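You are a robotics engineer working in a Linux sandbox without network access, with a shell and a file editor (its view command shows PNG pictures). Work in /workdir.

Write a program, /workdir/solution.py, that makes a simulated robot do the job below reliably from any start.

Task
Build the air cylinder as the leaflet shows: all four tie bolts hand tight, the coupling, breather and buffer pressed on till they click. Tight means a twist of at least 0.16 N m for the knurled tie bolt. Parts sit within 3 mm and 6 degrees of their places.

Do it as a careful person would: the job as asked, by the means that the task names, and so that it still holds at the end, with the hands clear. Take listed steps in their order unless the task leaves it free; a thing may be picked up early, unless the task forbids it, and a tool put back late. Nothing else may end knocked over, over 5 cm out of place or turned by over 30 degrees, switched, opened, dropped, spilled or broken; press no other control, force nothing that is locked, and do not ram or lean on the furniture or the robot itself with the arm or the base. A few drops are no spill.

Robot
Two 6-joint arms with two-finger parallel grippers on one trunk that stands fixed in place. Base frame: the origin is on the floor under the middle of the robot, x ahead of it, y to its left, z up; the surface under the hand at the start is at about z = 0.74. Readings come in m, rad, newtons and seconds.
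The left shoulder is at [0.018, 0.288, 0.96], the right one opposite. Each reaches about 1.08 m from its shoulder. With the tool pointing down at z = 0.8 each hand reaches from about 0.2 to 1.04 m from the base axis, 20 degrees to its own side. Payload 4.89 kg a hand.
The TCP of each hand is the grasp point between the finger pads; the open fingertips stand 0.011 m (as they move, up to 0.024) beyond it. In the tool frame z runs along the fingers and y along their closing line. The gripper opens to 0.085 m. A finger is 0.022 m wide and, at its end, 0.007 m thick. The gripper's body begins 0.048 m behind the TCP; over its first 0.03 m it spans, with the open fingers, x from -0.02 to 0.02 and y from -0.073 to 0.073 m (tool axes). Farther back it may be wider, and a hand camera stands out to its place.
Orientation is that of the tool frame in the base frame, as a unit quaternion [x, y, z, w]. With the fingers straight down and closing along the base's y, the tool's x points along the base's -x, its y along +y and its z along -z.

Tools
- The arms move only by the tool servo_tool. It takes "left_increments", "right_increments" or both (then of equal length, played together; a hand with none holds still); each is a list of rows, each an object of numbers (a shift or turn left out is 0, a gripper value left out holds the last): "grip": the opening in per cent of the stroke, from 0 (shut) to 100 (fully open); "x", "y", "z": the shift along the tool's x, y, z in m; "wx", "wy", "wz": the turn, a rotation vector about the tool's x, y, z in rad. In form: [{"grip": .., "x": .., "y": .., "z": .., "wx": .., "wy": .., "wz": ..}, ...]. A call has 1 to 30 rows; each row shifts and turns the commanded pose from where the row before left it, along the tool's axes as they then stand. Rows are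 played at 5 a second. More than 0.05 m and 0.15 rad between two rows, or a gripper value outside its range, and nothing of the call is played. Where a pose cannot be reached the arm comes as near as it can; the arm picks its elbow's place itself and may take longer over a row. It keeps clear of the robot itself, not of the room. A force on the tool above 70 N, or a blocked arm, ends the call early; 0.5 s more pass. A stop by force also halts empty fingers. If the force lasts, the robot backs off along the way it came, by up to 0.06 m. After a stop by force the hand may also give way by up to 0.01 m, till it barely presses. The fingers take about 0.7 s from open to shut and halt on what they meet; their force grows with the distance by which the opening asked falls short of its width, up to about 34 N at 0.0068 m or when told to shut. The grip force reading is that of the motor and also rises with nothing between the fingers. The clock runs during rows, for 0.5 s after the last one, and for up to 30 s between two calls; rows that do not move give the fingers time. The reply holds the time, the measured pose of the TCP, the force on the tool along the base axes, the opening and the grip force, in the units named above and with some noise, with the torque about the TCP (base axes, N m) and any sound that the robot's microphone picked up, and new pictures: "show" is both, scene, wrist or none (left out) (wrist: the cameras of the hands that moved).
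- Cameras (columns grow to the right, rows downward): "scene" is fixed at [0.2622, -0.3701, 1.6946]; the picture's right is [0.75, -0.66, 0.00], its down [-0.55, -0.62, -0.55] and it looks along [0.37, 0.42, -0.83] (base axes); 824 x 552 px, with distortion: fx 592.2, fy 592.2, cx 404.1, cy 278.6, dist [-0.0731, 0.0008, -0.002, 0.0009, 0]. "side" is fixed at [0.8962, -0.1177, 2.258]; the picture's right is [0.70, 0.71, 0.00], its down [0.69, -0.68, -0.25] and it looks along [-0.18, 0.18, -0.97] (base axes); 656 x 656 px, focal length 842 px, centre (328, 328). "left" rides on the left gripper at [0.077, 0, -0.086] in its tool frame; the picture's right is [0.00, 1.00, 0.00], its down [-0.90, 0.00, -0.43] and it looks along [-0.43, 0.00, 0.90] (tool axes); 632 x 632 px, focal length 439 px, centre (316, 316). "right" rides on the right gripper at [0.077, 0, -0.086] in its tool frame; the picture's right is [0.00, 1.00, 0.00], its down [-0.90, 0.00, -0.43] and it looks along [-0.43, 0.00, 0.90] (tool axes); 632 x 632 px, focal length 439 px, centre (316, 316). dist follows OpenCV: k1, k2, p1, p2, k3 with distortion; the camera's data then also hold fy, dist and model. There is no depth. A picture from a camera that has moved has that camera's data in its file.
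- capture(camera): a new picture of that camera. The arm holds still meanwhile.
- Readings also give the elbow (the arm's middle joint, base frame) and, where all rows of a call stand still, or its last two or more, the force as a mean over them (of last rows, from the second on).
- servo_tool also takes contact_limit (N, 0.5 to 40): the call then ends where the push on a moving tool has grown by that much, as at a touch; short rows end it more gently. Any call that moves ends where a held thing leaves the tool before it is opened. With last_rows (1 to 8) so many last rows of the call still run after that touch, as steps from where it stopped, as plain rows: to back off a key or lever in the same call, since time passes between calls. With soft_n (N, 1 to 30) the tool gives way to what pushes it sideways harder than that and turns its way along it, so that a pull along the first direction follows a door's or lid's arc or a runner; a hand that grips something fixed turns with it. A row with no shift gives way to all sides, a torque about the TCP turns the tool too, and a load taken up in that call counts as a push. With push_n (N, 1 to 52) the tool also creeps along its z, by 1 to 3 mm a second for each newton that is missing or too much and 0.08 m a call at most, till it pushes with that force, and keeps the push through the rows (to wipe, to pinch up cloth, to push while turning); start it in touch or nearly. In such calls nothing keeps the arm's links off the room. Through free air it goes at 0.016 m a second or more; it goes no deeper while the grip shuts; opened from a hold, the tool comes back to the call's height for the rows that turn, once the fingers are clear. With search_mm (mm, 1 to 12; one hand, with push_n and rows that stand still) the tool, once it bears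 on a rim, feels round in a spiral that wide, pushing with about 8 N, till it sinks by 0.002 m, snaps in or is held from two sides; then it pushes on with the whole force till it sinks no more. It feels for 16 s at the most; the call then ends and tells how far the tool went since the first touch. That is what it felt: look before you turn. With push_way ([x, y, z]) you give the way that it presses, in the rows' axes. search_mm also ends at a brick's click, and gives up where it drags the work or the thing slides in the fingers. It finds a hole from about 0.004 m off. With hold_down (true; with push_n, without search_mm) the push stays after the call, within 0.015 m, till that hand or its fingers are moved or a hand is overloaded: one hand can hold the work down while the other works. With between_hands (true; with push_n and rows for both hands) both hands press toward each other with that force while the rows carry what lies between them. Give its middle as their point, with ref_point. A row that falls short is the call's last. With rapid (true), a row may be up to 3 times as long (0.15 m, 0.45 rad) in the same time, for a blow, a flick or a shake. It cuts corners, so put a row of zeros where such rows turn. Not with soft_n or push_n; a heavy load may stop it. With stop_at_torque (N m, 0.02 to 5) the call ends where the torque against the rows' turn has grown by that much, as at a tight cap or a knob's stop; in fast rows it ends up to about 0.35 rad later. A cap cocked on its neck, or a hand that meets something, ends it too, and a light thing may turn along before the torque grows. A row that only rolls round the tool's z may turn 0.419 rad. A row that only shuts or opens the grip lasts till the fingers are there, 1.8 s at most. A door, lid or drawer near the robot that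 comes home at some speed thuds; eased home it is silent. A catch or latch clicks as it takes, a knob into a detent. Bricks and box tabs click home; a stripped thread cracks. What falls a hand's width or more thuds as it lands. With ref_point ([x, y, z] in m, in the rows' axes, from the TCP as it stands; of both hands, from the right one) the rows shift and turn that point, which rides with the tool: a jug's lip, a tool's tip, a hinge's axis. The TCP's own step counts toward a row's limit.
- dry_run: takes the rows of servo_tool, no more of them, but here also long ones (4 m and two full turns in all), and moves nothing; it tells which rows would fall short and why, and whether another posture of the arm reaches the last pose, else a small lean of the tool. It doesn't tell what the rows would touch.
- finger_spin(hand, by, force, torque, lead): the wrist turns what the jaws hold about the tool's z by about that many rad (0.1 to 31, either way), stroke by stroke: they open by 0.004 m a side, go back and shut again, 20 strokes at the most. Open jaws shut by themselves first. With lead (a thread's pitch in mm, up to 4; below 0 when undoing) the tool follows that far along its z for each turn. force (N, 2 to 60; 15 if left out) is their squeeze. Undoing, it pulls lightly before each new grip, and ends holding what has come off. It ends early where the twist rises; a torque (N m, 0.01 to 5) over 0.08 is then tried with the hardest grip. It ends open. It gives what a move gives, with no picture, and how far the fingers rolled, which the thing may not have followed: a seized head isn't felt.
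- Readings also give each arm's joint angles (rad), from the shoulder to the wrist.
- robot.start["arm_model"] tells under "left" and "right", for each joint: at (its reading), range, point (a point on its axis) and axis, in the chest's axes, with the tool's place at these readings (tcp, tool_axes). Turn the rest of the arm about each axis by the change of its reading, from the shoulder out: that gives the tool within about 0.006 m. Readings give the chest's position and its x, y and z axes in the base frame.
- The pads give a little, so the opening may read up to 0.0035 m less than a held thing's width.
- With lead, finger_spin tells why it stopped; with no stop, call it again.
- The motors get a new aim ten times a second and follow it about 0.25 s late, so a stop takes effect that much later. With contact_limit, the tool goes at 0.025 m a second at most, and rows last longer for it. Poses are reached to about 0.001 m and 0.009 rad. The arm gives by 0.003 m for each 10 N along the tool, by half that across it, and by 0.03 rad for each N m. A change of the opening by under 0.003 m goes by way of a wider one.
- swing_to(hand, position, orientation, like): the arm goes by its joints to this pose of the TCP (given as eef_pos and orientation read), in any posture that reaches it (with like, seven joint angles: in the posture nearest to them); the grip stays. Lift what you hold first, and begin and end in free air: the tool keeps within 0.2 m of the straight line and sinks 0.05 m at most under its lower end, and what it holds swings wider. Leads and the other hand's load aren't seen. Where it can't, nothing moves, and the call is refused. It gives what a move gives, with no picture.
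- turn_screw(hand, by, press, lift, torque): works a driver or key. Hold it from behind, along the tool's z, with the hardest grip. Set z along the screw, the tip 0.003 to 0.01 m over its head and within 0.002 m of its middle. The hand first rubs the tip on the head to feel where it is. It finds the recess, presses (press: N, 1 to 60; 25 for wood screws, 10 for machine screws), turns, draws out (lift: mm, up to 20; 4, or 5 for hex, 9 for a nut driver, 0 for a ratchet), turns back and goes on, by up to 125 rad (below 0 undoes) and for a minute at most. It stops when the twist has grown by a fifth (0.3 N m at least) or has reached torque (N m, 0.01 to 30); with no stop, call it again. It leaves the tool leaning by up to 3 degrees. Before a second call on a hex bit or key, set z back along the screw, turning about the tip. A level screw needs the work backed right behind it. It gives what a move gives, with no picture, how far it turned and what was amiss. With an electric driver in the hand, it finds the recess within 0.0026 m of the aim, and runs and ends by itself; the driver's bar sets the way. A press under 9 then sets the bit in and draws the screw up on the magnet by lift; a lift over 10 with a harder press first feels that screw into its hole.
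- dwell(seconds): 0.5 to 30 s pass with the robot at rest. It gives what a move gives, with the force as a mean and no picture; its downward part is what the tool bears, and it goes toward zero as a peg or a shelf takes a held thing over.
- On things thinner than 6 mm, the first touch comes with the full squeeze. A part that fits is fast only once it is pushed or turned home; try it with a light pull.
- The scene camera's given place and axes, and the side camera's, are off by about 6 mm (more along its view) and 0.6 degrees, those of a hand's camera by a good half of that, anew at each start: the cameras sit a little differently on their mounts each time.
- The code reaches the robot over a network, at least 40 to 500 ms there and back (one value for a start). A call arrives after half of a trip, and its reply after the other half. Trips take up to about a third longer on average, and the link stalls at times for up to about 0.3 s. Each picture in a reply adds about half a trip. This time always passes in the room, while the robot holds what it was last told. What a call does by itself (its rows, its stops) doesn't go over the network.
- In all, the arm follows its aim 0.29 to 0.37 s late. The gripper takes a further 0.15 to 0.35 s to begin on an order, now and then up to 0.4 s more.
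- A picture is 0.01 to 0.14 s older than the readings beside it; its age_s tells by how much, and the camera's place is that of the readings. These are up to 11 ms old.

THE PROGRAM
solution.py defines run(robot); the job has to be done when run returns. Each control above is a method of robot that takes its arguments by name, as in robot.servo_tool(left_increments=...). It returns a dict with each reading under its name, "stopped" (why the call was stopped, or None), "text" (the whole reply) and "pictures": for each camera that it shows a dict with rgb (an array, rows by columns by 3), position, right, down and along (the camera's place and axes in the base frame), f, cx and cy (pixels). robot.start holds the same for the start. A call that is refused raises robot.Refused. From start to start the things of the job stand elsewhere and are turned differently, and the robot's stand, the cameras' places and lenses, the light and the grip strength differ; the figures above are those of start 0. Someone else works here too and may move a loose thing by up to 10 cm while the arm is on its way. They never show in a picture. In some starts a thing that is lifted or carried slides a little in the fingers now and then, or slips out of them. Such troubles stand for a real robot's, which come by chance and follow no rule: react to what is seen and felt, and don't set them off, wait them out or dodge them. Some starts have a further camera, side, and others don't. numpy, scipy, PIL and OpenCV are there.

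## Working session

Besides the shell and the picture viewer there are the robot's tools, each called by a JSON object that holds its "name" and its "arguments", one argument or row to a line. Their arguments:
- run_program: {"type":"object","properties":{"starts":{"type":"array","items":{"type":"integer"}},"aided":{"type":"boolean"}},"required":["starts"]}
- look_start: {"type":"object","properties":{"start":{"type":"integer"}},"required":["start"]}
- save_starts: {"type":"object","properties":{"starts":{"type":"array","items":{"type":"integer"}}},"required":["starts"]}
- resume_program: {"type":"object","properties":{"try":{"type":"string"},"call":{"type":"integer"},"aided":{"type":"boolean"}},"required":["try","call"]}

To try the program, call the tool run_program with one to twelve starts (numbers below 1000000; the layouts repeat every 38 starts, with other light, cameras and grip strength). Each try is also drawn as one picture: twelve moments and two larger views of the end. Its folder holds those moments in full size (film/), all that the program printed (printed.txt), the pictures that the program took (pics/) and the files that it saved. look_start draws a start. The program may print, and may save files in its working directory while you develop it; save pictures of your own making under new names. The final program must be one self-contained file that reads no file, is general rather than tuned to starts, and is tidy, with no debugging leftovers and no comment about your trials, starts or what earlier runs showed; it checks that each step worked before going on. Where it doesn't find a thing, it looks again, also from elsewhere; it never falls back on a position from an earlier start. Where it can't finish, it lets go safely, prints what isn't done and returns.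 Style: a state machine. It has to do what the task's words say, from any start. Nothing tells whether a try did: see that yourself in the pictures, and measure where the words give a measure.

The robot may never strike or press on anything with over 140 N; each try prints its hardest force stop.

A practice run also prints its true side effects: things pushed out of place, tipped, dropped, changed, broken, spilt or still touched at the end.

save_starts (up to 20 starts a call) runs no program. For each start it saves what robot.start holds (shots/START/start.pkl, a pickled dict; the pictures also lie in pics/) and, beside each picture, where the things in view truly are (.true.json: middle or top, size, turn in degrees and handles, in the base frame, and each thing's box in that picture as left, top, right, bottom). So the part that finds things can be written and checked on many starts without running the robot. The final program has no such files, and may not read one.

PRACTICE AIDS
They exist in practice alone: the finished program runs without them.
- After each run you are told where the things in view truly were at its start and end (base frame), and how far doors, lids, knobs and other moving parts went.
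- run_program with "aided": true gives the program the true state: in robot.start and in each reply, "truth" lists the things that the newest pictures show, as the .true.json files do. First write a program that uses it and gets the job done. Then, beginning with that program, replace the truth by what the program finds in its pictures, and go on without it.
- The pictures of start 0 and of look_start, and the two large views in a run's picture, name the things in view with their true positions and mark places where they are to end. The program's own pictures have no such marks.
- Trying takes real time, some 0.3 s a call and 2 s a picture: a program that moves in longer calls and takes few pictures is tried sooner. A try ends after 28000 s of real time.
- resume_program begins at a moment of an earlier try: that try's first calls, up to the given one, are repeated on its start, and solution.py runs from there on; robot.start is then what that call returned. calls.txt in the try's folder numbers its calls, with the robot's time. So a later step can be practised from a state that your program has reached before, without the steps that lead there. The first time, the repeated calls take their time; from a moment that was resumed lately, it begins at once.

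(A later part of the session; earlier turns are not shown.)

```bash
cd /workdir && cat src/c_vision.py
```

```text
# ---------------------------------------------------------------- seeing

SEEN, SURE = 0.25, 0.4                          # the scores of a fit from which a thing is seen, and beyond doubt
FAINTNESS = {'spring': 1.5, 'piston': 1.2}      # evens out the scores of things with weak outlines


def camera_frame(picture):
    axes = Rotation.from_matrix(np.array([picture['right'], picture['down'], picture['along']]).T)
    return frame(1000 * np.array(picture['position']), axes.as_matrix())


def balanced(rgb):
    """The picture divided by the colour and the smooth shading of the table top in it."""
    image = cv2.GaussianBlur(rgb.astype(np.float32), (0, 0), 0.6) + 1
    small = cv2.resize(image, (79, 79), interpolation=cv2.INTER_AREA)
    light = small.mean(axis=2)
    bright = light > 0.68 * np.percentile(light[:60], 95)
    tint = small / light[..., None]
    white = np.median(tint[bright], axis=0)
    table = (bright & (np.abs(tint - white).max(axis=2) < 0.06)).astype(np.float32) + 1e-3
    for _ in range(3):
        shading = cv2.GaussianBlur(light * table, (0, 0), 9) / cv2.GaussianBlur(table, (0, 0), 9)
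        shading = np.maximum(shading, 0.75 * np.median(light[bright]))
        table = np.where(light > 0.95 * shading, table, np.float32(1e-3))
    return image / (cv2.resize(shading, image.shape[1::-1])[..., None] * white)


def likeness(colours, paint):
    """How well each colour of an image fits a paint, from 0 to 1."""
    hue, saturation, value = np.moveaxis(cv2.cvtColor(colours, cv2.COLOR_RGB2HSV), 2, 0)
    hues, saturations, values = PAINTS[paint]
    misses = ((np.abs(wrap(hue - sum(hues) / 2)) - (hues[1] - hues[0]) / 2) / 5,
              np.maximum(saturations[0] - saturation, saturation - saturations[1]) / 0.07,
              np.maximum(values[0] - value, value - values[1]) / 0.06)
    return np.exp(-sum(np.maximum(miss, 0) ** 2 for miss in misses))


@dataclass
class Edges:
    """Points of a thing's outline, each with the edges that the picture has across it."""

    points: np.ndarray
    pixels: np.ndarray
    normals: np.ndarray
    pulls: np.ndarray       # pixels along the normal for each mm that the point moves
    weights: np.ndarray
    offsets: np.ndarray     # pixels along the normal to each edge
    strengths: np.ndarray

    @staticmethod
    def join(parts):
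        return Edges(*map(np.concatenate, zip(*(vars(part).values() for part in parts))))

    def closeness(self, shifts, tolerance):
        return self.strengths / (1 + ((self.offsets - shifts[..., None]) / np.float32(tolerance)) ** 2) ** 2

    def matches(self, shifts, tolerance):
        """For each shifted point, the offset of its best edge and how good that is."""
        closeness = self.closeness(shifts, tolerance)
        return self.offsets[np.arange(len(closeness)), closeness.argmax(axis=1)], closeness.max(axis=1) * self.weights


class View:
    """A picture of a hand's camera, with the hands as they stood."""

    def __init__(self, picture, arm, arms):
        self.arm = arm
        self.tool = frame(arm.frame[:3, 3], (camera_frame(picture) @ inv(arm.nominal_mount))[:3, :3])
        self.focal, self.centre = picture['f'], np.array([picture['cx'], picture['cy']]) - 0.5
        self.image = balanced(picture['rgb'])
        self.size = np.array(self.image.shape[1::-1])
        self.layers = {}
        self.hands = [hand_thing(each.frame, each.gap) for each in arms]

    @property
    def frame(self):
        return self.tool @ self.arm.mount

    def project(self, points):
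        local = apply(inv(self.frame), points)
        return self.focal * local[..., :2] / np.maximum(local[..., 2:], 1) + self.centre

    def inside(self, pixels, margin=4):
        return ((pixels > margin) & (pixels < self.size - 1 - margin)).all(axis=-1)

    def scale(self, point):
        """Pixels per mm at a point."""
        return self.focal / max(apply(inv(self.frame), point)[2], 50)

    def cast(self, pixels, things, above=-np.inf):
        """For each pixel the number of the solid seen there above a height, counting through things and hands; else -1."""
        camera = self.frame
        rays = np.column_stack([(pixels - self.centre) / self.focal, np.ones(len(pixels))]) @ camera[:3, :3].T
        rays /= norm(rays, axis=1, keepdims=True)
        distances = [(camera[2, 3] - above) / np.maximum(-rays[:, 2], 1e-3)]
        for thing in (*things, *self.hands):
            origin, local = apply(inv(thing.frame), camera[:3, 3]), rays @ thing.frame[:3, :3]
            distances += [solid.hit(origin, local) for solid in thing.solids]
        return np.argmin(distances, axis=0) - 1

    def uncovered(self, things, height):
        """A mask of the pixels where neither the hands nor these things hide a level plane."""
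        grid = np.moveaxis(np.mgrid[1.5:self.size[1]:4, 1.5:self.size[0]:4][::-1], 0, 2)
        free = (self.cast(grid.reshape(-1, 2), things, height) < 0).reshape(grid.shape[:2]).astype(np.float32)
        return cv2.resize(cv2.erode(free, np.ones((3, 3))), tuple(self.size))

    def layer(self, thing):
        """The image in which a thing stands out: for the spring, fine stripes are filled in with red."""
        if thing.solids[0].paint != 'coil':
            return self.image
        width = 2 * int(np.clip(2.2 * self.scale(thing.middle), 2, 14)) + 1
        if width not in self.layers:
            disc, grey = cv2.getStructuringElement(cv2.MORPH_ELLIPSE, (width, width)), self.image[..., 1].copy()
            light, dark = (cv2.morphologyEx(grey, way, disc) for way in (cv2.MORPH_CLOSE, cv2.MORPH_OPEN))
            dimmed = light * (0.8 - 0.2 * np.tanh((0.89 - dark / light) / 0.05))
            self.layers[width] = cv2.GaussianBlur(cv2.merge([light, dimmed, dimmed]), (0, 0), 0.8)
        return self.layers[width]

    def outline(self, thing):
        """Points round each solid as seen from here, their outward normals, and the solids' numbers."""
        points, normals, owners = [], [], []
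        for number, solid in enumerate(thing.solids):
            corners = apply(thing.frame, solid.corners)
            flat = self.project(corners)
            first = cv2.convexHull(flat.astype(np.float32), returnPoints=False)[:, 0]
            second = np.roll(first, -1)
            sides = flat[second] - flat[first]
            lengths = norm(sides, axis=1) + 1e-9
            ends = np.cumsum(lengths)
            along = np.arange(0, ends[-1], max(2.5, ends[-1] / 90))
            side = np.searchsorted(ends, along)
            share = ((ends[side] - along) / lengths[side])[:, None]
            points.append(share * corners[first[side]] + (1 - share) * corners[second[side]])
            normals.append(sides[side, ::-1] * (1, -1) / lengths[side, None])
            owners.append(np.full(len(side), number))
        return map(np.concatenate, (points, normals, owners))

    def trace(self, thing, others, reach):
        """The visible outline of a thing with the edges within some pixels of it, or None."""
        points, normals, owners = self.outline(thing)
        pixels = self.project(points)
        if not self.inside(pixels).any():
            return None
        paints = np.array([s.paint for each in (thing, *others, *self.hands) for s in each.solids] + ['none'])
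        inner, outer = np.split(self.cast(np.vstack([pixels - 0.8 * normals, pixels + 2 * normals]), [thing, *others]), 2)
        seen = self.inside(pixels) & (inner == owners) & (outer != owners)
        if seen.sum() < 6:
            return None
        points, pixels, normals = points[seen], pixels[seen], normals[seen]
        inner, outer = paints[inner[seen]], paints[outer[seen]]
        offsets, strengths = find_edges(self.layer(thing), pixels, normals, inner, inner != outer, reach)
        local = apply(inv(self.frame), points)
        pulls = np.column_stack([normals * self.focal, -(normals * (pixels - self.centre)).sum(axis=1)]) / local[:, 2:]
        weights = np.where((inner == outer) | (inner == 'any'), 0.5, 1.0)
        return Edges(points, pixels, normals, pulls @ self.frame[:3, :3].T, weights, offsets, strengths)

    def filling(self, thing, others):
        """How well the pixels that should show a thing have its colours."""
        flat = self.project(thing.corners)
        lines = np.linspace(np.clip(flat.min(axis=0), 0, self.size - 1), np.clip(flat.max(axis=0), 0, self.size - 1), 22)
        pixels = np.dstack(np.meshgrid(*lines.T)).reshape(-1, 2).round().astype(int)
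        shown = self.cast(pixels, [thing, *others])
        colours = self.layer(thing)[pixels[:, 1], pixels[:, 0]][None]
        return np.concatenate([likeness(colours, solid.paint)[0, shown == number]
                               for number, solid in enumerate(thing.solids) if solid.paint != 'any'])


def find_edges(image, pixels, normals, paints, bordered, reach):
    """The four best edges along each normal. An edge is good if it is sharp and a paint ends at it."""
    steps = np.arange(-np.ceil(reach) - 2, np.ceil(reach) + 2.1, 0.5)
    lines = pixels[:, None] + steps[:, None] * normals[:, None]
    beside = (normals[:, ::-1] * (1, -1))[:, None]
    colours = sum(cv2.remap(image, (lines + k * beside).astype(np.float32), None, cv2.INTER_CUBIC,
                            borderMode=cv2.BORDER_REPLICATE) for k in (-1, 0, 1)).clip(0) / 3
    tones = np.sqrt(colours + 0.3)
    slope = norm(tones[:, 2:] - tones[:, :-2], axis=2)
    before, here, after = slope[:, 2:-4], slope[:, 3:-3], slope[:, 4:-2]
    like = np.ones(colours.shape[:2], np.float32)
    for paint in set(paints) - {'any'}:
        like[paints == paint] = likeness(colours[paints == paint], paint)
    ending = 1 - 0.55 * like[:, 8:] * (bordered & (paints != 'any'))[:, None]
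    strength = ((here >= before) & (here > after)) * here ** 2 / (here ** 2 + 0.025 ** 2)
    strength = strength * (0.25 + 0.75 * like[:, :-8]) * ending
    offset = steps[4:-4] + (0.25 * (before - after) / np.minimum(before - 2 * here + after, -1e-6)).clip(-1, 1)
    best = np.argsort(-strength, axis=1)[:, :4]
    return (np.take_along_axis(values, best, axis=1).astype(np.float32) for values in (offset, strength))


def trace_all(thing, views, others, reach_mm):
    traces = [view.trace(thing, others, min(3 + reach_mm * view.scale(thing.middle), 45)) for view in views]
    traces = [trace for trace in traces if trace]
    return Edges.join(traces) if traces else None


def filling(thing, views, others):
    shares = np.concatenate([view.filling(thing, others) for view in views] + [[0]])
    return shares.mean()


def best_step(edges, effect, taken, widths):
    """The step that puts an outline on its edges: a narrowing random search, then least squares.

    Steps count in standard deviations; effect holds the pixels that each one moves each point.
    """
    random = np.random.default_rng(0)
    trials = np.zeros((1, effect.shape[1]))
    typical = np.sqrt((effect ** 2).sum(axis=1).mean())
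    for width in widths:
        scatter = width * random.normal(size=(400, effect.shape[1]))
        trials = np.vstack([trials, trials[random.integers(len(trials), size=400)] + scatter])
        closeness = edges.closeness((trials @ effect.T).astype(np.float32), max(1.5, 0.5 * width * typical))
        merit = closeness.max(axis=2) @ edges.weights - 0.5 * ((trials + taken) ** 2).sum(axis=1)
        trials = trials[np.argsort(-merit)[:12]]
    step = trials[0]
    for _ in range(6):
        offsets, weights = edges.matches(effect @ step, 1.5)
        step = np.linalg.solve(effect.T * weights @ effect + np.eye(len(step)), effect.T @ (weights * offsets) - taken)
    return step


def fit(thing, views, others, spread, axes=None):
    """Moves a thing to where the views show it and tells how well they do, from 0 to 1.

    The spread is the doubt about its shift along and its turn about the axes of a frame.
    """
    spread = np.array(spread, float)
    axes = frame(thing.foot) if axes is None else axes
    others = [other for other in others if other is not thing]
    taken = np.zeros(6)
    corners = apply(inv(axes), thing.corners)
    doubt = np.hypot(spread[:3].max(), norm(np.cross(np.radians(spread[3:]), corners), axis=1).max())
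    for reach, widths in ((2.2 * doubt, (1, 0.45, 0.2, 0.08)), (0.3 * doubt, (0.1,)), (0, ())):
        edges = trace_all(thing, views, others, reach)
        if edges is None:
            return 0.0
        pulls = edges.pulls @ axes[:3, :3]
        effect = np.hstack([pulls, np.radians(np.cross(apply(inv(axes), edges.points), pulls))]) * spread
        step = best_step(edges, effect, taken, widths)
        taken += step
        moved = axes @ frame(*np.split(step * spread, 2))
        thing.frame = moved @ inv(axes) @ thing.frame
        axes = frame(moved[:3, 3], axes[:3, :3])
    support = edges.matches(effect @ step, 2.0)[1].sum() / (edges.weights.sum() + 4)
    return float(FAINTNESS.get(thing.kind, 1) * support * np.sqrt(filling(thing, views, others)))


def fit_either(thing, views, others, narrow, wide, axes):
    """Fits a thing within a narrow spread, unless it fits clearly better within a wide one."""
    others = [other for other in others if other is not thing]
    rival = Thing(thing.kind, thing.frame)
    if fit(rival, views, others, wide, axes) > max(SEEN, fit(thing, views, others, narrow, axes)) + 0.07:
        thing.frame = rival.frame


def turn_to_vent(head, views):
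    """Gives the head that quarter turn with which its vent is seen best."""
    def support(place):
        edges = trace_all(Thing('vent', place), views, [], 0)
        return edges.matches(np.zeros(len(edges.points)), 2.5)[1].mean() if edges else 0

    head.frame = max((head.frame @ frame(turn=(0, 0, turn)) for turn in (0, 90, 180, 270)), key=support)


def turn_to_socket(buffer, views, others):
    """Turns the buffer over if the views show its dark socket in its top, or none in its foot."""
    circle = Rotation.from_rotvec(np.outer(range(0, 360, 15), UP), degrees=True).apply((1, 0, 0))
    votes = 0
    for view, (height, outward) in itertools.product(views, ((0, -1), (16, 1))):
        eye = apply(inv(buffer.frame), view.frame[:3, 3]) - height * UP
        facing = outward * eye[2] / norm(eye)
        pixels = view.project(apply(buffer.frame, [3 * circle, 8.5 * circle] + height * UP)).astype(np.float32)
        if facing > 0.25 and view.inside(pixels).all() and (view.cast(pixels[0], [buffer, *others]) == 0).all():
            middle, rim = np.median(cv2.remap(view.image, pixels, None, cv2.INTER_LINEAR), axis=(1, 2))
            votes += outward * facing ** 2 * np.clip(0.75 - middle / rim, -0.25, 0.25)
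    if votes > 0:
        buffer.turn_over()


class TopView:
    """The bench from above, as a grid that the views are drawn onto."""

    ORIGIN, CELL, CELLS = np.array([500.0, -900.0]), 2.0, (420, 900)

    @classmethod
    def average(cls, views, images, things, height):
        """The mean of the images on a level plane where no thing hides it, and how many of them show each cell."""
        plane = np.array([[cls.CELL, 0, cls.ORIGIN[0]], [0, cls.CELL, cls.ORIGIN[1]], [0, 0, height], [0, 0, 1]])
        total = np.zeros((*cls.CELLS[::-1], 2), np.float32)
        rows, columns = np.ogrid[:cls.CELLS[1], :cls.CELLS[0]]
        for view, image in zip(views, images):
            mask = view.uncovered(things, height)
            lens = np.array([[view.focal, 0, view.centre[0]], [0, view.focal, view.centre[1]], [0, 0, 1]])
            warp = lens @ (inv(view.frame) @ plane)[:3]
            depth = warp[2, 0] * columns + warp[2, 1] * rows + warp[2, 2]
            drawn = cv2.warpPerspective(np.dstack([image * mask, mask]), warp, cls.CELLS,
                                        flags=cv2.INTER_LINEAR | cv2.WARP_INVERSE_MAP)
            total += drawn * ((depth > 40) & (depth < 650))[..., None]
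        return total[..., 0] / (total[..., 1] + 0.3), total[..., 1]

    @classmethod
    def shape(cls, solid, place):
        """A solid's outline from above, in cells from its middle."""
        flat = ((solid.corners - solid.middle) @ place[:3, :3].T)[:, :2] / cls.CELL
        return cv2.convexHull(flat.round().astype(np.int32))

    @classmethod
    def footprint(cls, solid, place):
        """A filter that answers to a patch of a solid's shape with nothing like it beside."""
        shape = cls.shape(solid, place)
        half = int(np.abs(shape).max()) + 10
        beside = np.ones((2 * half + 1, 2 * half + 1), np.uint8)
        cv2.fillConvexPoly(beside, shape + half, 0)
        away = cls.CELL * cv2.distanceTransform(beside, cv2.DIST_L2, 5)
        fringe = 5 if solid.paint == 'steel' else 0
        patch, border = away <= fringe / 2, (away > fringe) & (away <= fringe + 10)
        return patch / patch.sum() - 0.7 * border / border.sum()


def colour_map(kind, views, others, height):
    """A top view of where a thing's main colour shows at a height."""
    layers = [view.layer(Thing(kind, frame(apply(view.frame, (0, 0, view.frame[2, 3] - height))))) for view in views]
    return TopView.average(views, [likeness(layer, SHAPES[kind][0].paint) for layer in layers], others, height)[0]


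def contrast_map(views, others, height):
    """A top view of sharp contrast away from known outlines: it tells bare steel from the shadows on the table."""
    steps = [cv2.morphologyEx(view.image.max(axis=2), cv2.MORPH_GRADIENT, np.ones((7, 7))) for view in views]
    top = TopView.average(views, [(step / 0.15 - 1).clip(0, 1) for step in steps], others, height)[0]
    rims = [((other.corners[:, :2] - TopView.ORIGIN) / TopView.CELL).astype(np.int32) for other in others]
    return cv2.polylines(top, [cv2.convexHull(rim) for rim in rims], True, 0, 12)


def guesses(kind, rests, views, others, area, count):
    """The spots at which a thing's most striking solid shows in its shape, each as the rests there, best first."""
    solid = SHAPES[kind][-1 if kind == 'piston' and lying(rests[0]) else 0]
    height = apply(rests[0], solid.middle)[2]
    top = contrast_map(views, others, height) if kind == 'piston' else colour_map(kind, views, others, height)
    low, high = (np.clip((corner - TopView.ORIGIN) / TopView.CELL, 0, TopView.CELLS).astype(int) for corner in area)
    top = np.pad(top, 80)[low[1]:high[1] + 160, low[0]:high[0] + 160]
    answers = np.array([cv2.filter2D(top, -1, TopView.footprint(solid, rest))[80:-80, 80:-80] for rest in rests])
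    best = answers.max(axis=0)
    found, least = [], max(0.06, 0.35 * best.max())
    for _ in range(count):
        _, value, _, cell = cv2.minMaxLoc(best)
        if value < least:
            break
        ranked = [rests[index] for index in np.argsort(-answers[:, cell[1], cell[0]])]
        shape = TopView.shape(solid, ranked[0]) + np.int32(cell)
        cv2.polylines(cv2.fillConvexPoly(best, shape, 0), [shape], True, 0, 10)
        spot = TopView.ORIGIN + TopView.CELL * (low + cell)
        found.append([frame((*spot - apply(rest, solid.middle)[:2], 0)) @ rest for rest in ranked])
    return found


def calibrate(base, views, others):
    """Finds how the hand cameras sit on their mounts, together with the base's place, from views of it."""
    arms = list(dict.fromkeys(view.arm for view in views))
    start = base.frame

    def sightings(view, thing):
        edges = view.trace(thing, others, 3)
        if edges is None:
            return []
        offsets, weights = edges.matches(np.zeros(len(edges.points)), 2.0)
        targets = edges.pixels + edges.normals * offsets[:, None]
        return [(view, apply(inv(thing.frame), edges.points), targets, edges.normals * np.sqrt(weights)[:, None])]

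    def misses(values):
        base.frame = start @ frame((*values[:2], 0), (0, 0, values[2]))
        for arm, error in zip(arms, values[3:].reshape(-1, 2, 3)):
            arm.mount = arm.nominal_mount @ frame(*error)
        return np.concatenate([((view.project(apply(base.frame, points)) - targets) * normals).sum(axis=1)
                               for view, points, targets, normals in seen] + [0.1 * values[3:]])

    seen = []
    for view in views:
        single = Thing('base', start)
        if fit(single, [view], others, (5, 5, 5, 0.4, 0.4, 1.5)) > 0.3:
            seen += sightings(view, single)
    values = np.zeros(3 + 6 * len(arms))
    for _ in range(3):
        values = least_squares(misses, values, loss='soft_l1', f_scale=0.3).x
        misses(values)
        seen = [sighting for view in views for sighting in sightings(view, base)]
    return min(fit(base, [view for view in views if view.arm is arm], others, np.zeros(6)) for arm in arms)
```

```bash
cd /workdir && cat src/d_arm.py
```

```text
# ---------------------------------------------------------------- arms

def box_distance(place, boxes, points):
    """The distance, up to 40 mm, of some boxes from the nearest point, and their height over the table."""
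    points = apply(inv(place), points)
    near = ((points > boxes.min(axis=(0, 1)) - 40) & (points < boxes.max(axis=(0, 1)) + 40)).all(axis=1)
    lowest = (boxes * place[2, :3]).min(axis=1).sum(axis=1).min() + place[2, 3]
    gaps = np.maximum(boxes[:, 0] - points[near, None], points[near, None] - boxes[:, 1]).max(axis=2)
    return gaps.min(initial=40), lowest - TABLE


class Arm:
    """One arm: its readings, its commanded pose and its moves."""

    UPPER, FORE, SIDESTEP, WRIST, HAND = 425.0, 392.0, 134.0, 100.0, 242.0
    JOINT = 70.0
    MM_PER_DEGREE = 5.3
    EASING = (0.5, 0.5, 1, 1, 2, 4, 10)

    def __init__(self, robot, side):
        self.robot, self.side = robot, side
        self.sign = 1 if side == 'left' else -1
        start = robot.start
        joint = np.array(start['arm_model'][side]['point'][0]) @ np.array(start['chest axes'])
        self.shoulder = 1000 * (joint + start['chest position'])
        self.side_room = abs(self.shoulder[1]) + 50
        self.rest = np.array([410.0, self.sign * 330, 1090, 0, 0, 0])
        self.aim = np.zeros(6)
        self.clicked = False
        self.read(start)
        self.aim = self.pose.copy()
        self.nominal_mount = inv(self.frame) @ camera_frame(start['pictures'][side])
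        self.mount = self.nominal_mount.copy()
        self.held = None
        self.in_hand = np.eye(4)

    def read(self, reply):
        turn = Rotation.from_quat(reply[f'{self.side}_orientation']).as_matrix()
        self.frame = frame(1000 * np.array(reply[f'{self.side}_eef_pos']), turn)
        self.pose = tool_pose(self.frame, self.aim[3])
        self.gap = 1000 * reply[f'{self.side}_finger_gap']
        self.force = np.array(reply.get(f'{self.side}_mean force', reply[f'{self.side}_wrist_force']))
        self.twist = -reply[f'{self.side}_wrist_torque'][2]
        self.clicked |= any(sound in str(reply.get('heard')) for sound in ('snap', 'click'))

    def posture(self, poses):
        """For each pose, the wrist's three joints from the hand back, the shoulder's pan and the hand's roll."""
        frames = tool_frame(poses)
        along, ahead = frames[..., :3, 2], -frames[..., :3, 0]
        wrist = frames[..., :3, 3] - self.HAND * along
        radius = np.maximum(norm((wrist - self.shoulder)[..., :2], axis=-1), self.SIDESTEP)
        pan = np.radians(bearing(wrist - self.shoulder)) + self.sign * np.arcsin(self.SIDESTEP / radius)
        across = np.stack([-np.sin(pan), np.cos(pan), 0 * pan], axis=-1)
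        link = np.cross(along, across)
        link /= norm(link, axis=-1, keepdims=True)
        roll = np.arctan2((np.cross(ahead, link) * along).sum(axis=-1), (ahead * link).sum(axis=-1))
        bend = wrist - self.WRIST * link
        return (wrist, bend, bend + self.sign * self.SIDESTEP * across), np.degrees(pan), np.degrees(roll)

    def reaches(self, poses, spare=3.0):
        """Tells for each pose whether the arm gets there, clear of the other's rest and of what is beside the table."""
        joints, pan, roll = self.posture(poses)
        wrist, _, forearm_end = joints
        return ((norm(forearm_end - self.shoulder, axis=-1) < self.UPPER + self.FORE - 2 - spare)
                & (norm((wrist - self.shoulder)[..., :2], axis=-1) > 330) & (np.abs(poses[..., 4]) < 70)
                & (np.abs(roll) < 170 - spare) & (np.abs(poses[..., 3] - pan - roll) < 90)
                & (norm(np.array(joints)[..., :2] - self.rest[:2] * (1, -1), axis=-1).min(axis=0) > 190 + 5 * spare)
                & (self.sign * forearm_end[..., 1] < self.side_room - spare))

    def clearance(self, pose, gap, obstacles, loaded=False):
        """How far the hand, the wrist and, if loaded, the held thing stay from some points and from the table."""
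        tool = tool_frame(pose)
        rooms = [box_distance(tool, hand_boxes(gap), obstacles)]
        if loaded:
            corners = Thing(self.held.kind, np.eye(4)).corners
            rooms.append(box_distance(tool @ self.in_hand, np.array([[corners.min(0), corners.max(0)]]), obstacles))
        for joint in self.posture(pose)[0]:
            high = obstacles[obstacles[:, 2] > joint[2] - 100]
            rooms.append((norm(high - joint, axis=1).min(initial=200) - self.JOINT, joint[2] - self.JOINT - TABLE))
        return np.min(rooms, axis=0)

    def body(self, poses):
        """For each pose, points all over the hand, the wrist and the held thing."""
        points = [lattice(low, high, 20) for low, high in hand_boxes(self.gap)]
        if self.held:
            points.append(Thing(self.held.kind, self.in_hand).skin)
        frames = tool_frame(poses)
        hand = np.vstack(points) @ frames[:, :3, :3].transpose(0, 2, 1) + frames[:, None, :3, 3]
        ball = lattice((-1, -1, -1), (1, 1, -0.1), 0.6)
        ball *= self.JOINT / norm(ball, axis=1, keepdims=True)
        return np.hstack([hand, *(joint[:, None] + ball for joint in self.posture(poses)[0])])

    def servo(self, rows, **options):
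        reply = self.robot.servo_tool(**{f'{self.side}_increments': rows}, **options)
        self.read(reply)
        return reply

    @classmethod
    def lengths(cls, poses):
        """The length of each leg of a path, with turning counted as a way."""
        legs = np.diff(poses, axis=0)
        return np.maximum(norm(legs[:, :3], axis=1), cls.MM_PER_DEGREE * norm(legs[:, 3:], axis=1)) + 1e-6

    @classmethod
    def between(cls, waypoints, step, ease=False):
        """Poses along a path, at most a step apart and closer together at the end if eased."""
        marks = np.r_[0, cls.lengths(waypoints).cumsum()]
        ending = marks[-1] - np.cumsum([0] + [short for short in cls.EASING if ease and short < step])
        stations = [np.linspace(a, b, int(np.ceil((b - a) / step - 0.01)), endpoint=False)
                    for a, b in zip(marks, marks[1:])]
        stations = np.unique(np.concatenate([[0], *stations, ending.clip(0)]))
        return np.column_stack([np.interp(stations, marks, values) for values in np.transpose(waypoints)])

    def play(self, poses, **options):
        """Goes through poses that begin with the commanded one. False if the move ended early."""
        frames = tool_frame(poses)
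        moves = inv(frames[:-1]) @ frames[1:]
        values = np.hstack([moves[:, :3, 3] / 1000, Rotation.from_matrix(moves[:, :3, :3]).as_rotvec()])
        rows = [dict(zip(('x', 'y', 'z', 'wx', 'wy', 'wz'), row)) for row in values.round(7).tolist()]
        for chunk in np.array_split(np.arange(len(rows)), -(-len(rows) // 30)):
            reply = self.servo([rows[i] for i in chunk], **options)
            self.aim = poses[chunk[-1] + 1].copy()
            if reply['stopped'] or 'out of reach' in reply['text'] or norm((self.pose - self.aim)[:3]) > 15:
                passed = np.arange(chunk[0], chunk[-1] + 2)
                miss = norm((frames[passed] - self.frame) * (100, 100, 100, 1), axis=(1, 2))
                self.pose = tool_pose(self.frame, poses[passed[miss.argmin()], 3])
                self.aim = self.pose.copy()
                return False
            self.pose = tool_pose(self.frame, self.aim[3])
        return True

    def move(self, *waypoints, step=40.0, ease=True, **options):
        """Goes along straight lines. The commanded pose is kept in step with the measured one."""
        poses = self.between([self.aim, *map(np.array, waypoints)], step, ease)
        arrived = self.play(poses, **options)
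        if ease and len(poses) > 10 and norm(self.force) < 3.5:
            self.aim += 0.5 * (self.pose - self.aim)
        return arrived

    def settle(self, pose):
        """Goes to a nearby pose and trims what error is left."""
        self.move(pose, step=10)
        for _ in range(3):
            if norm((self.pose - pose)[:2]) < 0.35:
                break
            self.aim += 0.7 * (self.pose - self.aim)
            self.move(pose, step=1, ease=False)

    def grip(self, gap):
        self.servo([{'grip': float(np.clip(100 * gap / STROKE, 0, 100))}, {}, {}])

    def take(self, part, height):
        """Notes a part as held at a height over its foot: the pads centre it and square it to the closing line."""
        local, flat = inv(self.frame) @ part.frame, np.array([1, 0, 1])
        axis = local[:3, 2]
        turn = aligning(axis, axis * (flat if abs(axis[1]) < 0.7 else 1 - flat)) @ local[:3, :3]
        self.held, self.in_hand = part, frame(apply(local, (0, 0, height)) * flat, turn) @ frame((0, 0, -height))
        self.clicked = False

    def check_hold(self):
        """Keeps a held thing's place up to date, and raises if it is no longer between the fingers."""
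        part = self.held
        if part:
            part.frame = self.frame @ self.in_hand
            if self.gap < 3:
                self.held = None
                raise Slip(f'the {part.kind} slipped out of the fingers')

    def pose_for(self, place, like):
        """The pose, like a given one, that holds the part at a place. Only the head's turn about its axis matters."""
        turn = (tool_frame(like) @ self.in_hand)[:3, :3]
        turn = place[:3, :3] if self.held.kind == 'head' else aligning(turn[:, 2], place[:3, 2]) @ turn
        return tool_pose(frame(place[:3, 3], turn) @ inv(self.in_hand), like[3])

    def lower(self, pose, force=5):
        """Goes down to a pose until something resists. Tells by how much the hand stayed above it."""
        self.move(pose, step=3.5, ease=False, contact_limit=force)
        self.check_hold()
        return self.pose[2] - pose[2]

    def rise(self, height, step=8.0):
        self.move(raised(self.aim, max(height, 0)), step=step, ease=False)
        self.check_hold()

    def push_to_click(self):
        """Presses straight down, harder each time, till a click has been heard."""
        for force in (8, 13, 18, 24):
            if not self.clicked:
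                self.servo([{}] * 8, push_n=force, push_way=(-self.frame[2, :3]).tolist())
                self.aim = self.pose.copy()
```

```bash
cd /workdir && cat src/e_bench.py
```

```text
# ---------------------------------------------------------------- the bench

TALLEST = 118.0             # the height of the tallest part that stands free
HEADINGS = {'base': range(0, 360, 10), 'head': range(0, 360, 10), 'leaflet': range(-45, 46, 5),
            'board': range(-90, 90, 4), 'stand': range(-90, 90, 4)}
PERCHES = {'ring': ('board', 24), 'bolt': ('stand', 6)}     # the holders of parts, and how high they hold them
FALLEN = {'coupling': 93, 'barrel': 90, 'piston': 99, 'tube': 90, 'spring': 90, 'bush': 72, 'bolt': 86,
          'breather': 92, 'buffer': 90}                     # the pitch at which a part lies on its side
SHAFTS = {'bolt': ((22, 124), (5.6, 88), (5.6, 55)),        # widths and heights at which long parts can be pinched
          'piston': ((11.8, 40), (11.8, 70), (11.8, 100))}
TOP_HEAVY = {'bush': 17.4, 'coupling': 14.8}                # parts that may land on their heads, and their widths then


def resting(kind, pitch=0.0, heading=0.0, height=0.0):
    """The frame of a thing that rests over the origin, pitched over by an angle."""
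    thing = Thing(kind, frame(turn=(0, 0, heading)) @ frame(turn=(0, pitch, 0)))
    under = np.append(thing.skin.mean(axis=0)[:2], thing.bottom) if pitch else 0
    return frame((TABLE + height) * UP - under) @ thing.frame


class Relief:
    """The heights of the things on the table as a grid, with a margin round each of them."""

    ORIGIN, CELL, CELLS, MARGIN = np.array([400.0, -900.0]), 4.0, (260, 450), 16.0

    def __init__(self, points):
        self.heights = np.full(self.CELLS, TABLE)
        np.maximum.at(self.heights, self.cells(points), points[:, 2])
        width = 2 * int(self.MARGIN / self.CELL) + 1
        self.heights = cv2.dilate(self.heights, cv2.getStructuringElement(cv2.MORPH_ELLIPSE, (width, width)))

    def cells(self, points):
        cells = ((points[..., :2] - self.ORIGIN) / self.CELL).astype(int).clip(0, np.array(self.CELLS) - 1)
        return cells[..., 0], cells[..., 1]

    def lift(self, points, floor):
        """How far each set of points has to rise, or may sink, to keep the margin over all things and a floor."""
        return (self.heights[self.cells(points)].clip(floor) - points[..., 2]).max(axis=-1) + self.MARGIN


class Bench:
    """What is known to stand on the table, and looking and moving among it."""

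    def __init__(self, robot):
        self.arms = Arm(robot, 'left'), Arm(robot, 'right')
        self.things = []
        self.area = np.array([[540.0, -500.0], [1250.0, 500.0]])

    def partner(self, arm):
        return self.arms[arm is self.arms[0]]

    def nearest_arm(self, point):
        return min(self.arms, key=lambda arm: norm(point - arm.shoulder))

    def look(self, arm):
        reply = arm.servo([{}], show='wrist')
        return View(reply['pictures'][arm.side], arm, self.arms)

    def measure_table(self, views):
        """Finds how far the table top is seen to reach to the front and to the sides."""
        maps = [likeness(view.image, 'table') for view in views]
        top, count = TopView.average(views, maps, [], TABLE)
        table = (top > 0.5) & (count > 0.5)
        column, row = ((np.array([850, 0]) - TopView.ORIGIN) / TopView.CELL).astype(int)
        rows = table[:, column - 110:column + 110].mean(axis=1) > 0.15
        columns = table[row - 180:row + 180].mean(axis=0) > 0.15
        rows[[0, -1]] = columns[0] = False
        self.area[:, 1] = TopView.CELL * np.array([-rows[row::-1].argmin(), rows[row:].argmin()])
        self.area[0, 0] = 850 - TopView.CELL * columns[column::-1].argmin()
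        for arm, edge in zip(self.arms, self.area[::-1, 1]):
            arm.side_room = max(arm.side_room, abs(edge) + 35)

    @staticmethod
    def nearest_views(views, spot):
        near = [view for view in views if view.inside(view.project(spot), -30)]
        return sorted(near, key=lambda view: norm(view.frame[:3, 3] - spot))[:6]

    def follow(self, thing, views, doubt):
        """Moves a resting thing to where the views show it nearby, if they do. Tells how well they do."""
        before, axes = thing.frame, frame(thing.middle, (0, 0, bearing(thing.frame[:3, 2])))
        if lying(before):
            spread = (doubt, doubt, 0.3, 0, 1, 100 * doubt / np.ptp(thing.corners @ before[:3, 2]))
        else:
            spread = (doubt, doubt, 0, 0, 0, min(doubt, 4) * (thing.kind in HEADINGS))
        score = fit(thing, self.nearest_views(views, thing.middle), self.things, spread, axes)
        if score < SEEN:
            thing.frame = before
        return score

    def gone(self, thing, view):
        """Tells whether a view that ought to show a thing plainly does not."""
        others = [other for other in self.things if other is not thing]
        return (view.inside(view.project(thing.corners), 20).all() and view.scale(thing.middle) > 0.9
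                and len(view.filling(thing, others)) > 80
                and fit(Thing(thing.kind, thing.frame), [view], others, (2, 2, 0, 0, 0, 0)) < SEEN / 2)

    def exposed(self, thing, views):
        """Tells whether at least half of a thing would show in one of the views."""
        return any(view.inside(view.project(thing.middle))
                   and len(view.filling(thing, self.things)) > len(view.filling(thing, [])) / 2 for view in views)

    def search(self, kind, views, pitch=0.0, height=0.0, area=None, count=5):
        """Things of a kind that the views show resting in one way, apart from the known ones, as (score, thing)."""
        headings = HEADINGS.get(kind, range(0, 360, 6 if kind in SHAFTS else 15) if pitch % 180 else [0])
        rests = [resting(kind, pitch, heading, height) for heading in headings]
        area = self.area if area is None else area
        if np.ptp(area, axis=0).max() < 300:
            views = self.nearest_views(views, np.append(area.mean(axis=0), TABLE + height))
        doubt = 7 if pitch and kind == 'piston' else 3 + 0.12 * np.ptp(SHAPES[kind][0].corners[:, 2])
        found = []
        for frames in guesses(kind, rests, views, self.things, area, count):
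            things = [Thing(kind, place) for place in frames]
            if pitch % 180:
                near = self.nearest_views(views, things[0].middle)[:3]
                things.sort(key=lambda thing: -filling(thing, near, self.things))
            scores = [self.follow(thing, views, doubt) for thing in things[:4]]
            found.append((max(scores), things[np.argmax(scores)]))
        return sorted((entry for entry in found if entry[0] > SEEN), key=lambda entry: -entry[0])

    def candidates(self, kind, views, thorough, area=None):
        """Things of a kind that the views show as they were laid out or, if thorough, also as they may have fallen."""
        area = self.area if area is None else area
        holder, perch = PERCHES.get(kind, (None, 0))
        ways = [(0, perch, area)]
        if thorough and any(step.kind == kind for step in STEPS):
            levels = [(0, area)]
            for thing in self.things:
                for solid in thing.solids:
                    if thing.kind in ('base', 'board', 'stand', 'head') and solid.radius > 21.5:
                        corners = apply(thing.frame, solid.corners)
                        patch = np.array([corners.min(axis=0), corners.max(axis=0)])
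                        levels.append((patch[1, 2] - TABLE, (patch[:, :2] + [[-15], [15]]).clip(*area)))
            pitches = {FALLEN[kind]} if kind == 'bolt' else {0, FALLEN.get(kind, 0), 180 * (kind in TOP_HEAVY)}
            ways += [(pitch, height, patch) for pitch in pitches for height, patch in levels
                     if (pitch, height) != (0, perch) and np.ptp(patch, axis=0).min() > 10]
        solid = [thing for thing in self.things if thing.kind != holder]
        found = []
        for pitch, height, patch in ways:
            count = 2 if np.ptp(patch, axis=0).min() < 300 else 3 if kind in HEADINGS else 6
            found += self.search(kind, views, pitch, height, patch, count)
        return [(score, thing) for score, thing in found if self.exposed(thing, views)
                and all(other.depth(thing.skin) < 3 and thing.depth(other.skin) < 3 for other in solid)]

    def obstacles(self, ignored, hand=None):
        """Points on all things but one, and on an arm's open hand."""
        things = [thing for thing in self.things if thing is not ignored]
        if hand:
            things.append(hand_thing(hand.frame, STROKE))
        return np.vstack([np.zeros((0, 3)), *(thing.skin for thing in things)])

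    def routes(self, arm, goal, step):
        """Straight and bowed paths to a pose. An empty hand passes over all loose parts; a held part stays low."""
        relief = Relief(self.obstacles(arm.held))
        aside = np.cross(UP, (goal - arm.aim)[:3])
        aside /= max(norm(aside), 200)
        for *bows, hanging in itertools.product((0, 70, -70, 140, -140), (0, 70, -70, 140, -140), (False, True)):
            corners = np.linspace(arm.aim, goal, 6)[[0, 1, 4, 5]]
            corners[1:3, :3] += np.outer(bows, aside)
            if hanging:
                corners[1:3, 3:5] = (arm.aim[3], 0), (goal[3], 0)
            poses = arm.between(corners, step)
            least = np.where(norm((poses - goal)[:, :2], axis=1) < 120, goal[2], 0) if arm.held else poses[:, 2].copy()
            for _ in range(25):
                lift = relief.lift(arm.body(poses), TABLE if arm.held else TABLE + TALLEST)
                poses[:, 2] = maximum_filter1d(poses[:, 2] + lift, 3).clip(least)
                beyond = ~arm.reaches(poses, spare=1)
                if not beyond.any():
                    yield np.array([arm.aim, *poses, goal])
                    break
                inward = (600, arm.sign * 250) - poses[beyond, :2]
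                poses[beyond, :2] += 6 * inward / norm(inward, axis=1, keepdims=True)

    def route(self, arm, goal, step):
        """A path that keeps off the other hand. With a part in the fingers, the lowest that stays over the table."""
        def risk(path):
            over_table = ((path[:, :2] > self.area[0] + 50) & (path[:, :2] < self.area[1] - 50)).all(axis=1)
            drops = path[:, 2] - path[0, 2] + np.where(over_table, 70, 500)
            return arm.lengths(path) @ (drops[1:] + drops[:-1]).clip(40)

        def room(poses):
            return min(arm.clearance(pose, arm.gap, other, arm.held)[0] for pose in poses)

        other = hand_thing(self.partner(arm).frame, STROKE).skin
        paths = self.routes(arm, goal, step)
        for path in sorted(paths, key=risk) if arm.held else paths:
            if room(arm.between(path, 25)) > min(12, room([arm.aim, goal]) - 2):
                return path[1:]
        raise Trouble(f'the {arm.side} arm has no clear way')

    def travel(self, arm, goal, ease=True):
        step = 26 if arm.held else 40
        arrived = arm.move(*self.route(arm, np.array(goal, float), step), step=step, ease=ease)
        arm.check_hold()
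        if not arrived:
            raise Trouble(f'the {arm.side} arm was stopped on its way')

    def park(self, arm):
        if norm(arm.aim - arm.rest) > 20:
            self.travel(arm, arm.rest, ease=False)

    def make_way(self, arm):
        """Parks the other arm; if this one is in its way, this one first."""
        try:
            self.park(self.partner(arm))
        except Trouble:
            self.park(arm)
            self.park(self.partner(arm))

    def park_all(self):
        for arm in sorted(self.arms, key=lambda each: -each.pose[2]):
            if not arm.held:
                self.park(arm)

    def view_poses(self, arm, target, azimuth, elevation, distance, part=None):
        """Clear poses from which an arm's camera sees a point on a part or on the cylinder, nearest the wish first."""
        changes = np.array(list(itertools.product(range(-70, 71, 10), range(-30, 31, 6), (-30, 0, 30, 70, 120, 200))))
        changes = changes[np.argsort(norm(changes / (14, 8, 45), axis=1), kind='stable')]
        azimuths, elevations, distances = (changes + (azimuth, elevation, distance)).T
        sight = np.degrees(np.arccos(arm.mount[2, 2]))
        poses = np.zeros((len(changes), 6))
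        poses[:, 3], poses[:, 4] = azimuths, 90 - sight - elevations
        cameras = tool_frame(poses) @ arm.mount
        eyes = target - cameras[:, :3, 2] * distances[:, None]
        poses[:, :3] = eyes - cameras[:, :3, 3]
        usable = arm.reaches(poses, spare=6) & (elevations > 14) & (elevations < 95)
        obstacles = self.obstacles(None, self.partner(arm))
        afar = self.obstacles(part, self.partner(arm)) - target
        afar = afar[norm(afar, axis=1) > 35 if part else norm(afar[:, :2], axis=1) > 70]
        for pose, eye in zip(poses[usable], eyes[usable]):
            line = eye - target
            nearest = np.outer((afar @ line / (line @ line)).clip(0, 1), line)
            if norm(afar - nearest, axis=1).min() > 14 and all(
                    arm.clearance(raised(pose, height), STROKE, obstacles).min() > 25 for height in (0, 60, 120, 180)):
                yield pose

    def look_at(self, arm, target, azimuth, elevation, distance, part=None):
        """Takes a picture of a point; the azimuth is that of the line of sight."""
        if arm.gap < STROKE - 5:
            arm.grip(STROKE)
        wish = arm, target, azimuth, elevation, distance
        pose = next(itertools.chain(self.view_poses(*wish, part), self.view_poses(*wish)), None)
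        if pose is None:
            raise Trouble(f'the {arm.side} camera has no view')
        self.travel(arm, pose)
        return self.look(arm)


# ---------------------------------------------------------------- planning a grip

AZIMUTHS = np.arange(-210.0, 211.0, 10.0)
RELEASE = 4.0       # how much wider than a part the fingers open to let it go


@dataclass(eq=False)
class Grip:
    """A way to hold a part: the point at a height on its axis lies at a point between the pads."""

    width: float
    height: float
    point: tuple            # in the tool's axes, from the middle of the fingertips
    tilt: float             # of the hand from the part's axis; with a turn, from the vertical
    awkwardness: float
    hold: float = 0.0       # height of the fingertips over the part's foot
    turn: float = None      # of the hand from the heading of a part that stays on its side
    opening: float = 10.0   # how much wider than the part the fingers open to take it
    roll: float = 0.0
    skew: float = 0.0       # by how much the closing fingers swivel the part

    @classmethod
    def over_end(cls, width, tilt, hold, room=np.inf, opening=10.0):
        """From the part's top. For a part on its side, the fingertips go no more than some room below its axis."""
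        inset = min(0.35 * abs(tilt), 6, room / np.cos(np.radians(tilt)) - 11)
        height = hold + (11 - inset) * np.sin(np.radians(abs(tilt)))
        return cls(width, height, (np.sign(tilt) * inset, 0, 0), tilt, abs(tilt), hold, opening=opening)

    def azimuths(self, place):
        return bearing(place[:3, 2]) + (self.turn or 0) + np.arange(-360, 361, 180) if lying(place) else AZIMUTHS

    def poses(self, place, azimuths):
        """The hand's poses for the part at a place."""
        azimuths = np.asarray(azimuths, float)
        axis = place[:3, 2] if self.turn is None else UP
        ahead = axis[0] * np.cos(np.radians(azimuths)) + axis[1] * np.sin(np.radians(azimuths))
        poses = np.zeros((*azimuths.shape, 6))
        poses[..., 3], poses[..., 4] = azimuths, wrap(self.tilt - np.degrees(np.arctan2(ahead, axis[2])))
        poses[..., 5] = self.roll
        offsets = tool_frame(poses)[..., :3, :3] @ (self.point + fingertip(self.width) * UP)
        poses[..., :3] = apply(place, (0, 0, self.height)) - offsets
        return poses

    def costs(self, arm, place, azimuths, rise, extra, obstacles):
        """How tight it is to come down on a part at each azimuth; infinite where the hand can't."""
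        poses = self.poses(place, azimuths)
        costs = np.full(len(poses), np.inf)
        for index in np.flatnonzero(arm.reaches(poses) & arm.reaches(raised(poses, rise))):
            pose, lowest = poses[index], lowest_tip(poses[index], self.width)
            near = obstacles[obstacles[:, 2] > lowest - 0.3]
            rooms = [arm.clearance(raised(pose, up), self.width + extra, near) for up in (0, 25, 55)]
            room, height = np.min(rooms, axis=0)
            if room > 0.8 and min(height, lowest - TABLE) > 0.4:
                costs[index] = 60 / min(room, 15)
        return costs


def upright_grips(step, part):
    """The grips with which a part that stands or lies can be held upright."""
    if lying(part.frame):
        room = apply(part.frame, (0, 0, step.waist + 8))[2] - part.bottom - 1.5
        return [Grip.over_end(step.width, tilt, step.waist, room) for tilt in (30, 35, 40, 45, -45, 52, -52, 60, -60)]
    hold = max(step.hold, 1.2) if part.foot[2] < TABLE + 22 else step.hold
    return [Grip.over_end(step.width, tilt, hold, opening=16) for tilt in range(0, 56, 5)] + [
        replace(Grip.over_end(step.width, tilt, hold, opening=6), awkwardness=60) for tilt in range(0, 46, 15)]


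def laying_grips(step, part):
    """The grips with which a part that lies or stands on its head can be laid down somewhere else."""
    length = np.ptp(part.corners @ part.frame[:3, 2])
    if inverted(part.frame):
        width, room = TOP_HEAVY.get(step.kind, step.width), np.ptp(part.corners[:, 0]) / 2 - 1.5
        grips = [Grip.over_end(width, tilt, 0, room) for tilt in (30, 35, 40, 45, -45)]
        return [replace(grip, tilt=grip.tilt + 180, height=0.67 * length - grip.height) for grip in grips]
    holds = [(width, height, 0, 0) for width, height in SHAFTS.get(step.kind, [(step.width, 0.7 * length)])]
    if length < 60:
        holds += [(length, length / 2, 90, offset) for offset in (-4, 4)]
    grips = []
    for hold, tilt, roll, skew in itertools.product(holds, (0, 15, -15, 30, -30, 42), (0, 15, -15), (0, 25, -25)):
        width, height, turn, offset = hold
        opening = 18 if skew else 8
        sine, cosine = np.sin(np.radians(tilt)), np.cos(np.radians(tilt))
        room = min(apply(part.frame, (0, 0, height))[2] - part.bottom - 1.3, 11)
        room -= ((width + opening) / 2 + 7.5) * np.sin(np.radians(abs(roll)))
        if room > 2.5 and not (roll and turn):
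            point = (-offset, 0, (abs(sine) * 11 + sine * offset - room) / cosine)
            awkwardness = abs(tilt) + turn / 4 + 2 * abs(roll) + 2 * abs(skew)
            grips.append(Grip(width, height, point, tilt, awkwardness, 0, turn, opening, roll, skew))
    return grips


@dataclass
class Transfer:
    """A plan for taking a part to its seat, or to a spot on the table from where it can go on."""

    arm: Arm
    grip: Grip
    pick_azimuth: float
    place_azimuth: float
    goal: np.ndarray
    final: bool


def plan_transfer(bench, step, part, obstacles, grips, places, final=False):
    """Chooses the arm, the grip and the azimuths for taking a part to the first of some places that it can get to."""
    @functools.cache
    def picking(grip, arm):
        starts, away = grip.azimuths(part.frame) + grip.skew, part.foot - arm.shoulder
        costs = grip.costs(arm, part.frame, starts, 65, grip.opening, obstacles)
        return grip.awkwardness + costs + 0.03 * np.abs(starts - bearing(away)) + 0.01 * norm(away)

    options = list(itertools.product(sorted(grips, key=lambda grip: grip.awkwardness), bench.arms))
    if all(np.isinf(picking(*option)).all() for option in options):
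        return None
    best, least = None, np.inf
    for place in places:
        turn = wrap(bearing(place[:3, 1]) - bearing(part.frame[:3, 1]))
        for grip, arm in options:
            if grip.awkwardness > least or picking(grip, arm).min() >= least:
                continue
            starts, ends = grip.azimuths(part.frame), grip.azimuths(place) + turn % 10 * (step.kind == 'head')
            goal = frame((0, 0, final * max(0, step.floor - grip.hold - step.seat))) @ place
            rise = TABLE + step.gates[0][0] + 22 - goal[2, 3] if final else 65
            placing = grip.costs(arm, goal, ends, rise, RELEASE if final else grip.opening, obstacles)
            costs = picking(grip, arm)[:, None] + placing + 0.06 * np.abs(ends + arm.sign * 20)
            if step.kind == 'head' or grip.turn is not None:
                costs[np.abs(wrap(ends - starts[:, None] - turn)) > (1 if grip.turn is None else 90)] = np.inf
            if costs.min() < least:
                pick, put = np.unravel_index(costs.argmin(), costs.shape)
                best, least = Transfer(arm, grip, starts[pick] + grip.skew, ends[put], goal, final), costs.min()
        if best:
            break
    return best


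def free_spots(bench, part, obstacles):
    """A few roomy spots on the table, near a part and well within reach."""
    spots = lattice((bench.area[0, 0] + 75, -400), (900, 400), 15)
    merits = np.minimum(cKDTree(obstacles[:, :2]).query(spots)[0], 90) - 0.05 * np.abs(spots[:, 1])
    merits -= 0.04 * norm(spots - part.middle[:2], axis=1)
    for _ in range(8):
        spot = spots[merits.argmax()]
        merits[norm(spots - spot, axis=1) < 70] = -np.inf
        yield frame((*spot, 0))


def plan_next_transfer(bench, step, part, seat):
    """Plans to take a part straight to its seat, else to stand it on a free spot, else to lay it down handily."""
    obstacles = bench.obstacles(part)
    spots = list(free_spots(bench, part, obstacles))

    def onward(thing):
        plan = functools.partial(plan_transfer, bench, step, thing, obstacles, upright_grips(step, thing))
        if step.kind == 'bolt':
            return plan([seat], final=True)
        turns = (0, 60, -60, 120, -120) if step.kind == 'head' else [0]
        direct = None if lying(thing.frame) else plan([seat], final=True)
        return direct or plan(spot @ resting(step.kind, 0, turn) for spot in spots for turn in turns)

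    def handy_places():
        for spot, heading in itertools.product(spots, (110, -110, 70, -70, 140, -140, 180, 40, -40)):
            laid = Thing(step.kind, spot @ resting(step.kind, FALLEN[step.kind], heading))
            if cKDTree(laid.skin).query(obstacles, distance_upper_bound=25)[0].min() > 20 and onward(laid):
                yield spot @ resting(step.kind, 88, heading) if inverted(part.frame) else laid.frame

    transfer = None if inverted(part.frame) else onward(part)
    if transfer is None and lean(part.frame) > 35:
        transfer = plan_transfer(bench, step, part, obstacles, laying_grips(step, part), handy_places())
    return transfer


def plan_turning(bench, step, place):
    """The arm, the grip and the range of azimuths for turning a bolt in long strokes."""
    for tilt in range(0, 41, 4):
        grip = Grip.over_end(step.width, tilt, step.hold)
        arm = bench.nearest_arm(place[:3, 3])
        azimuths = AZIMUTHS + round(bearing(place[:3, 3] - arm.shoulder))
        fine = np.r_[False, arm.reaches(raised(grip.poses(place, azimuths), 25)), False]
        middle = len(fine) // 2
        last, first = middle + fine[middle:].argmin() - 2, middle - fine[middle::-1].argmin()
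        if last - first >= 11:
            return arm, grip, azimuths[last], azimuths[first]
    raise Trouble('a tie bolt is out of reach')
```

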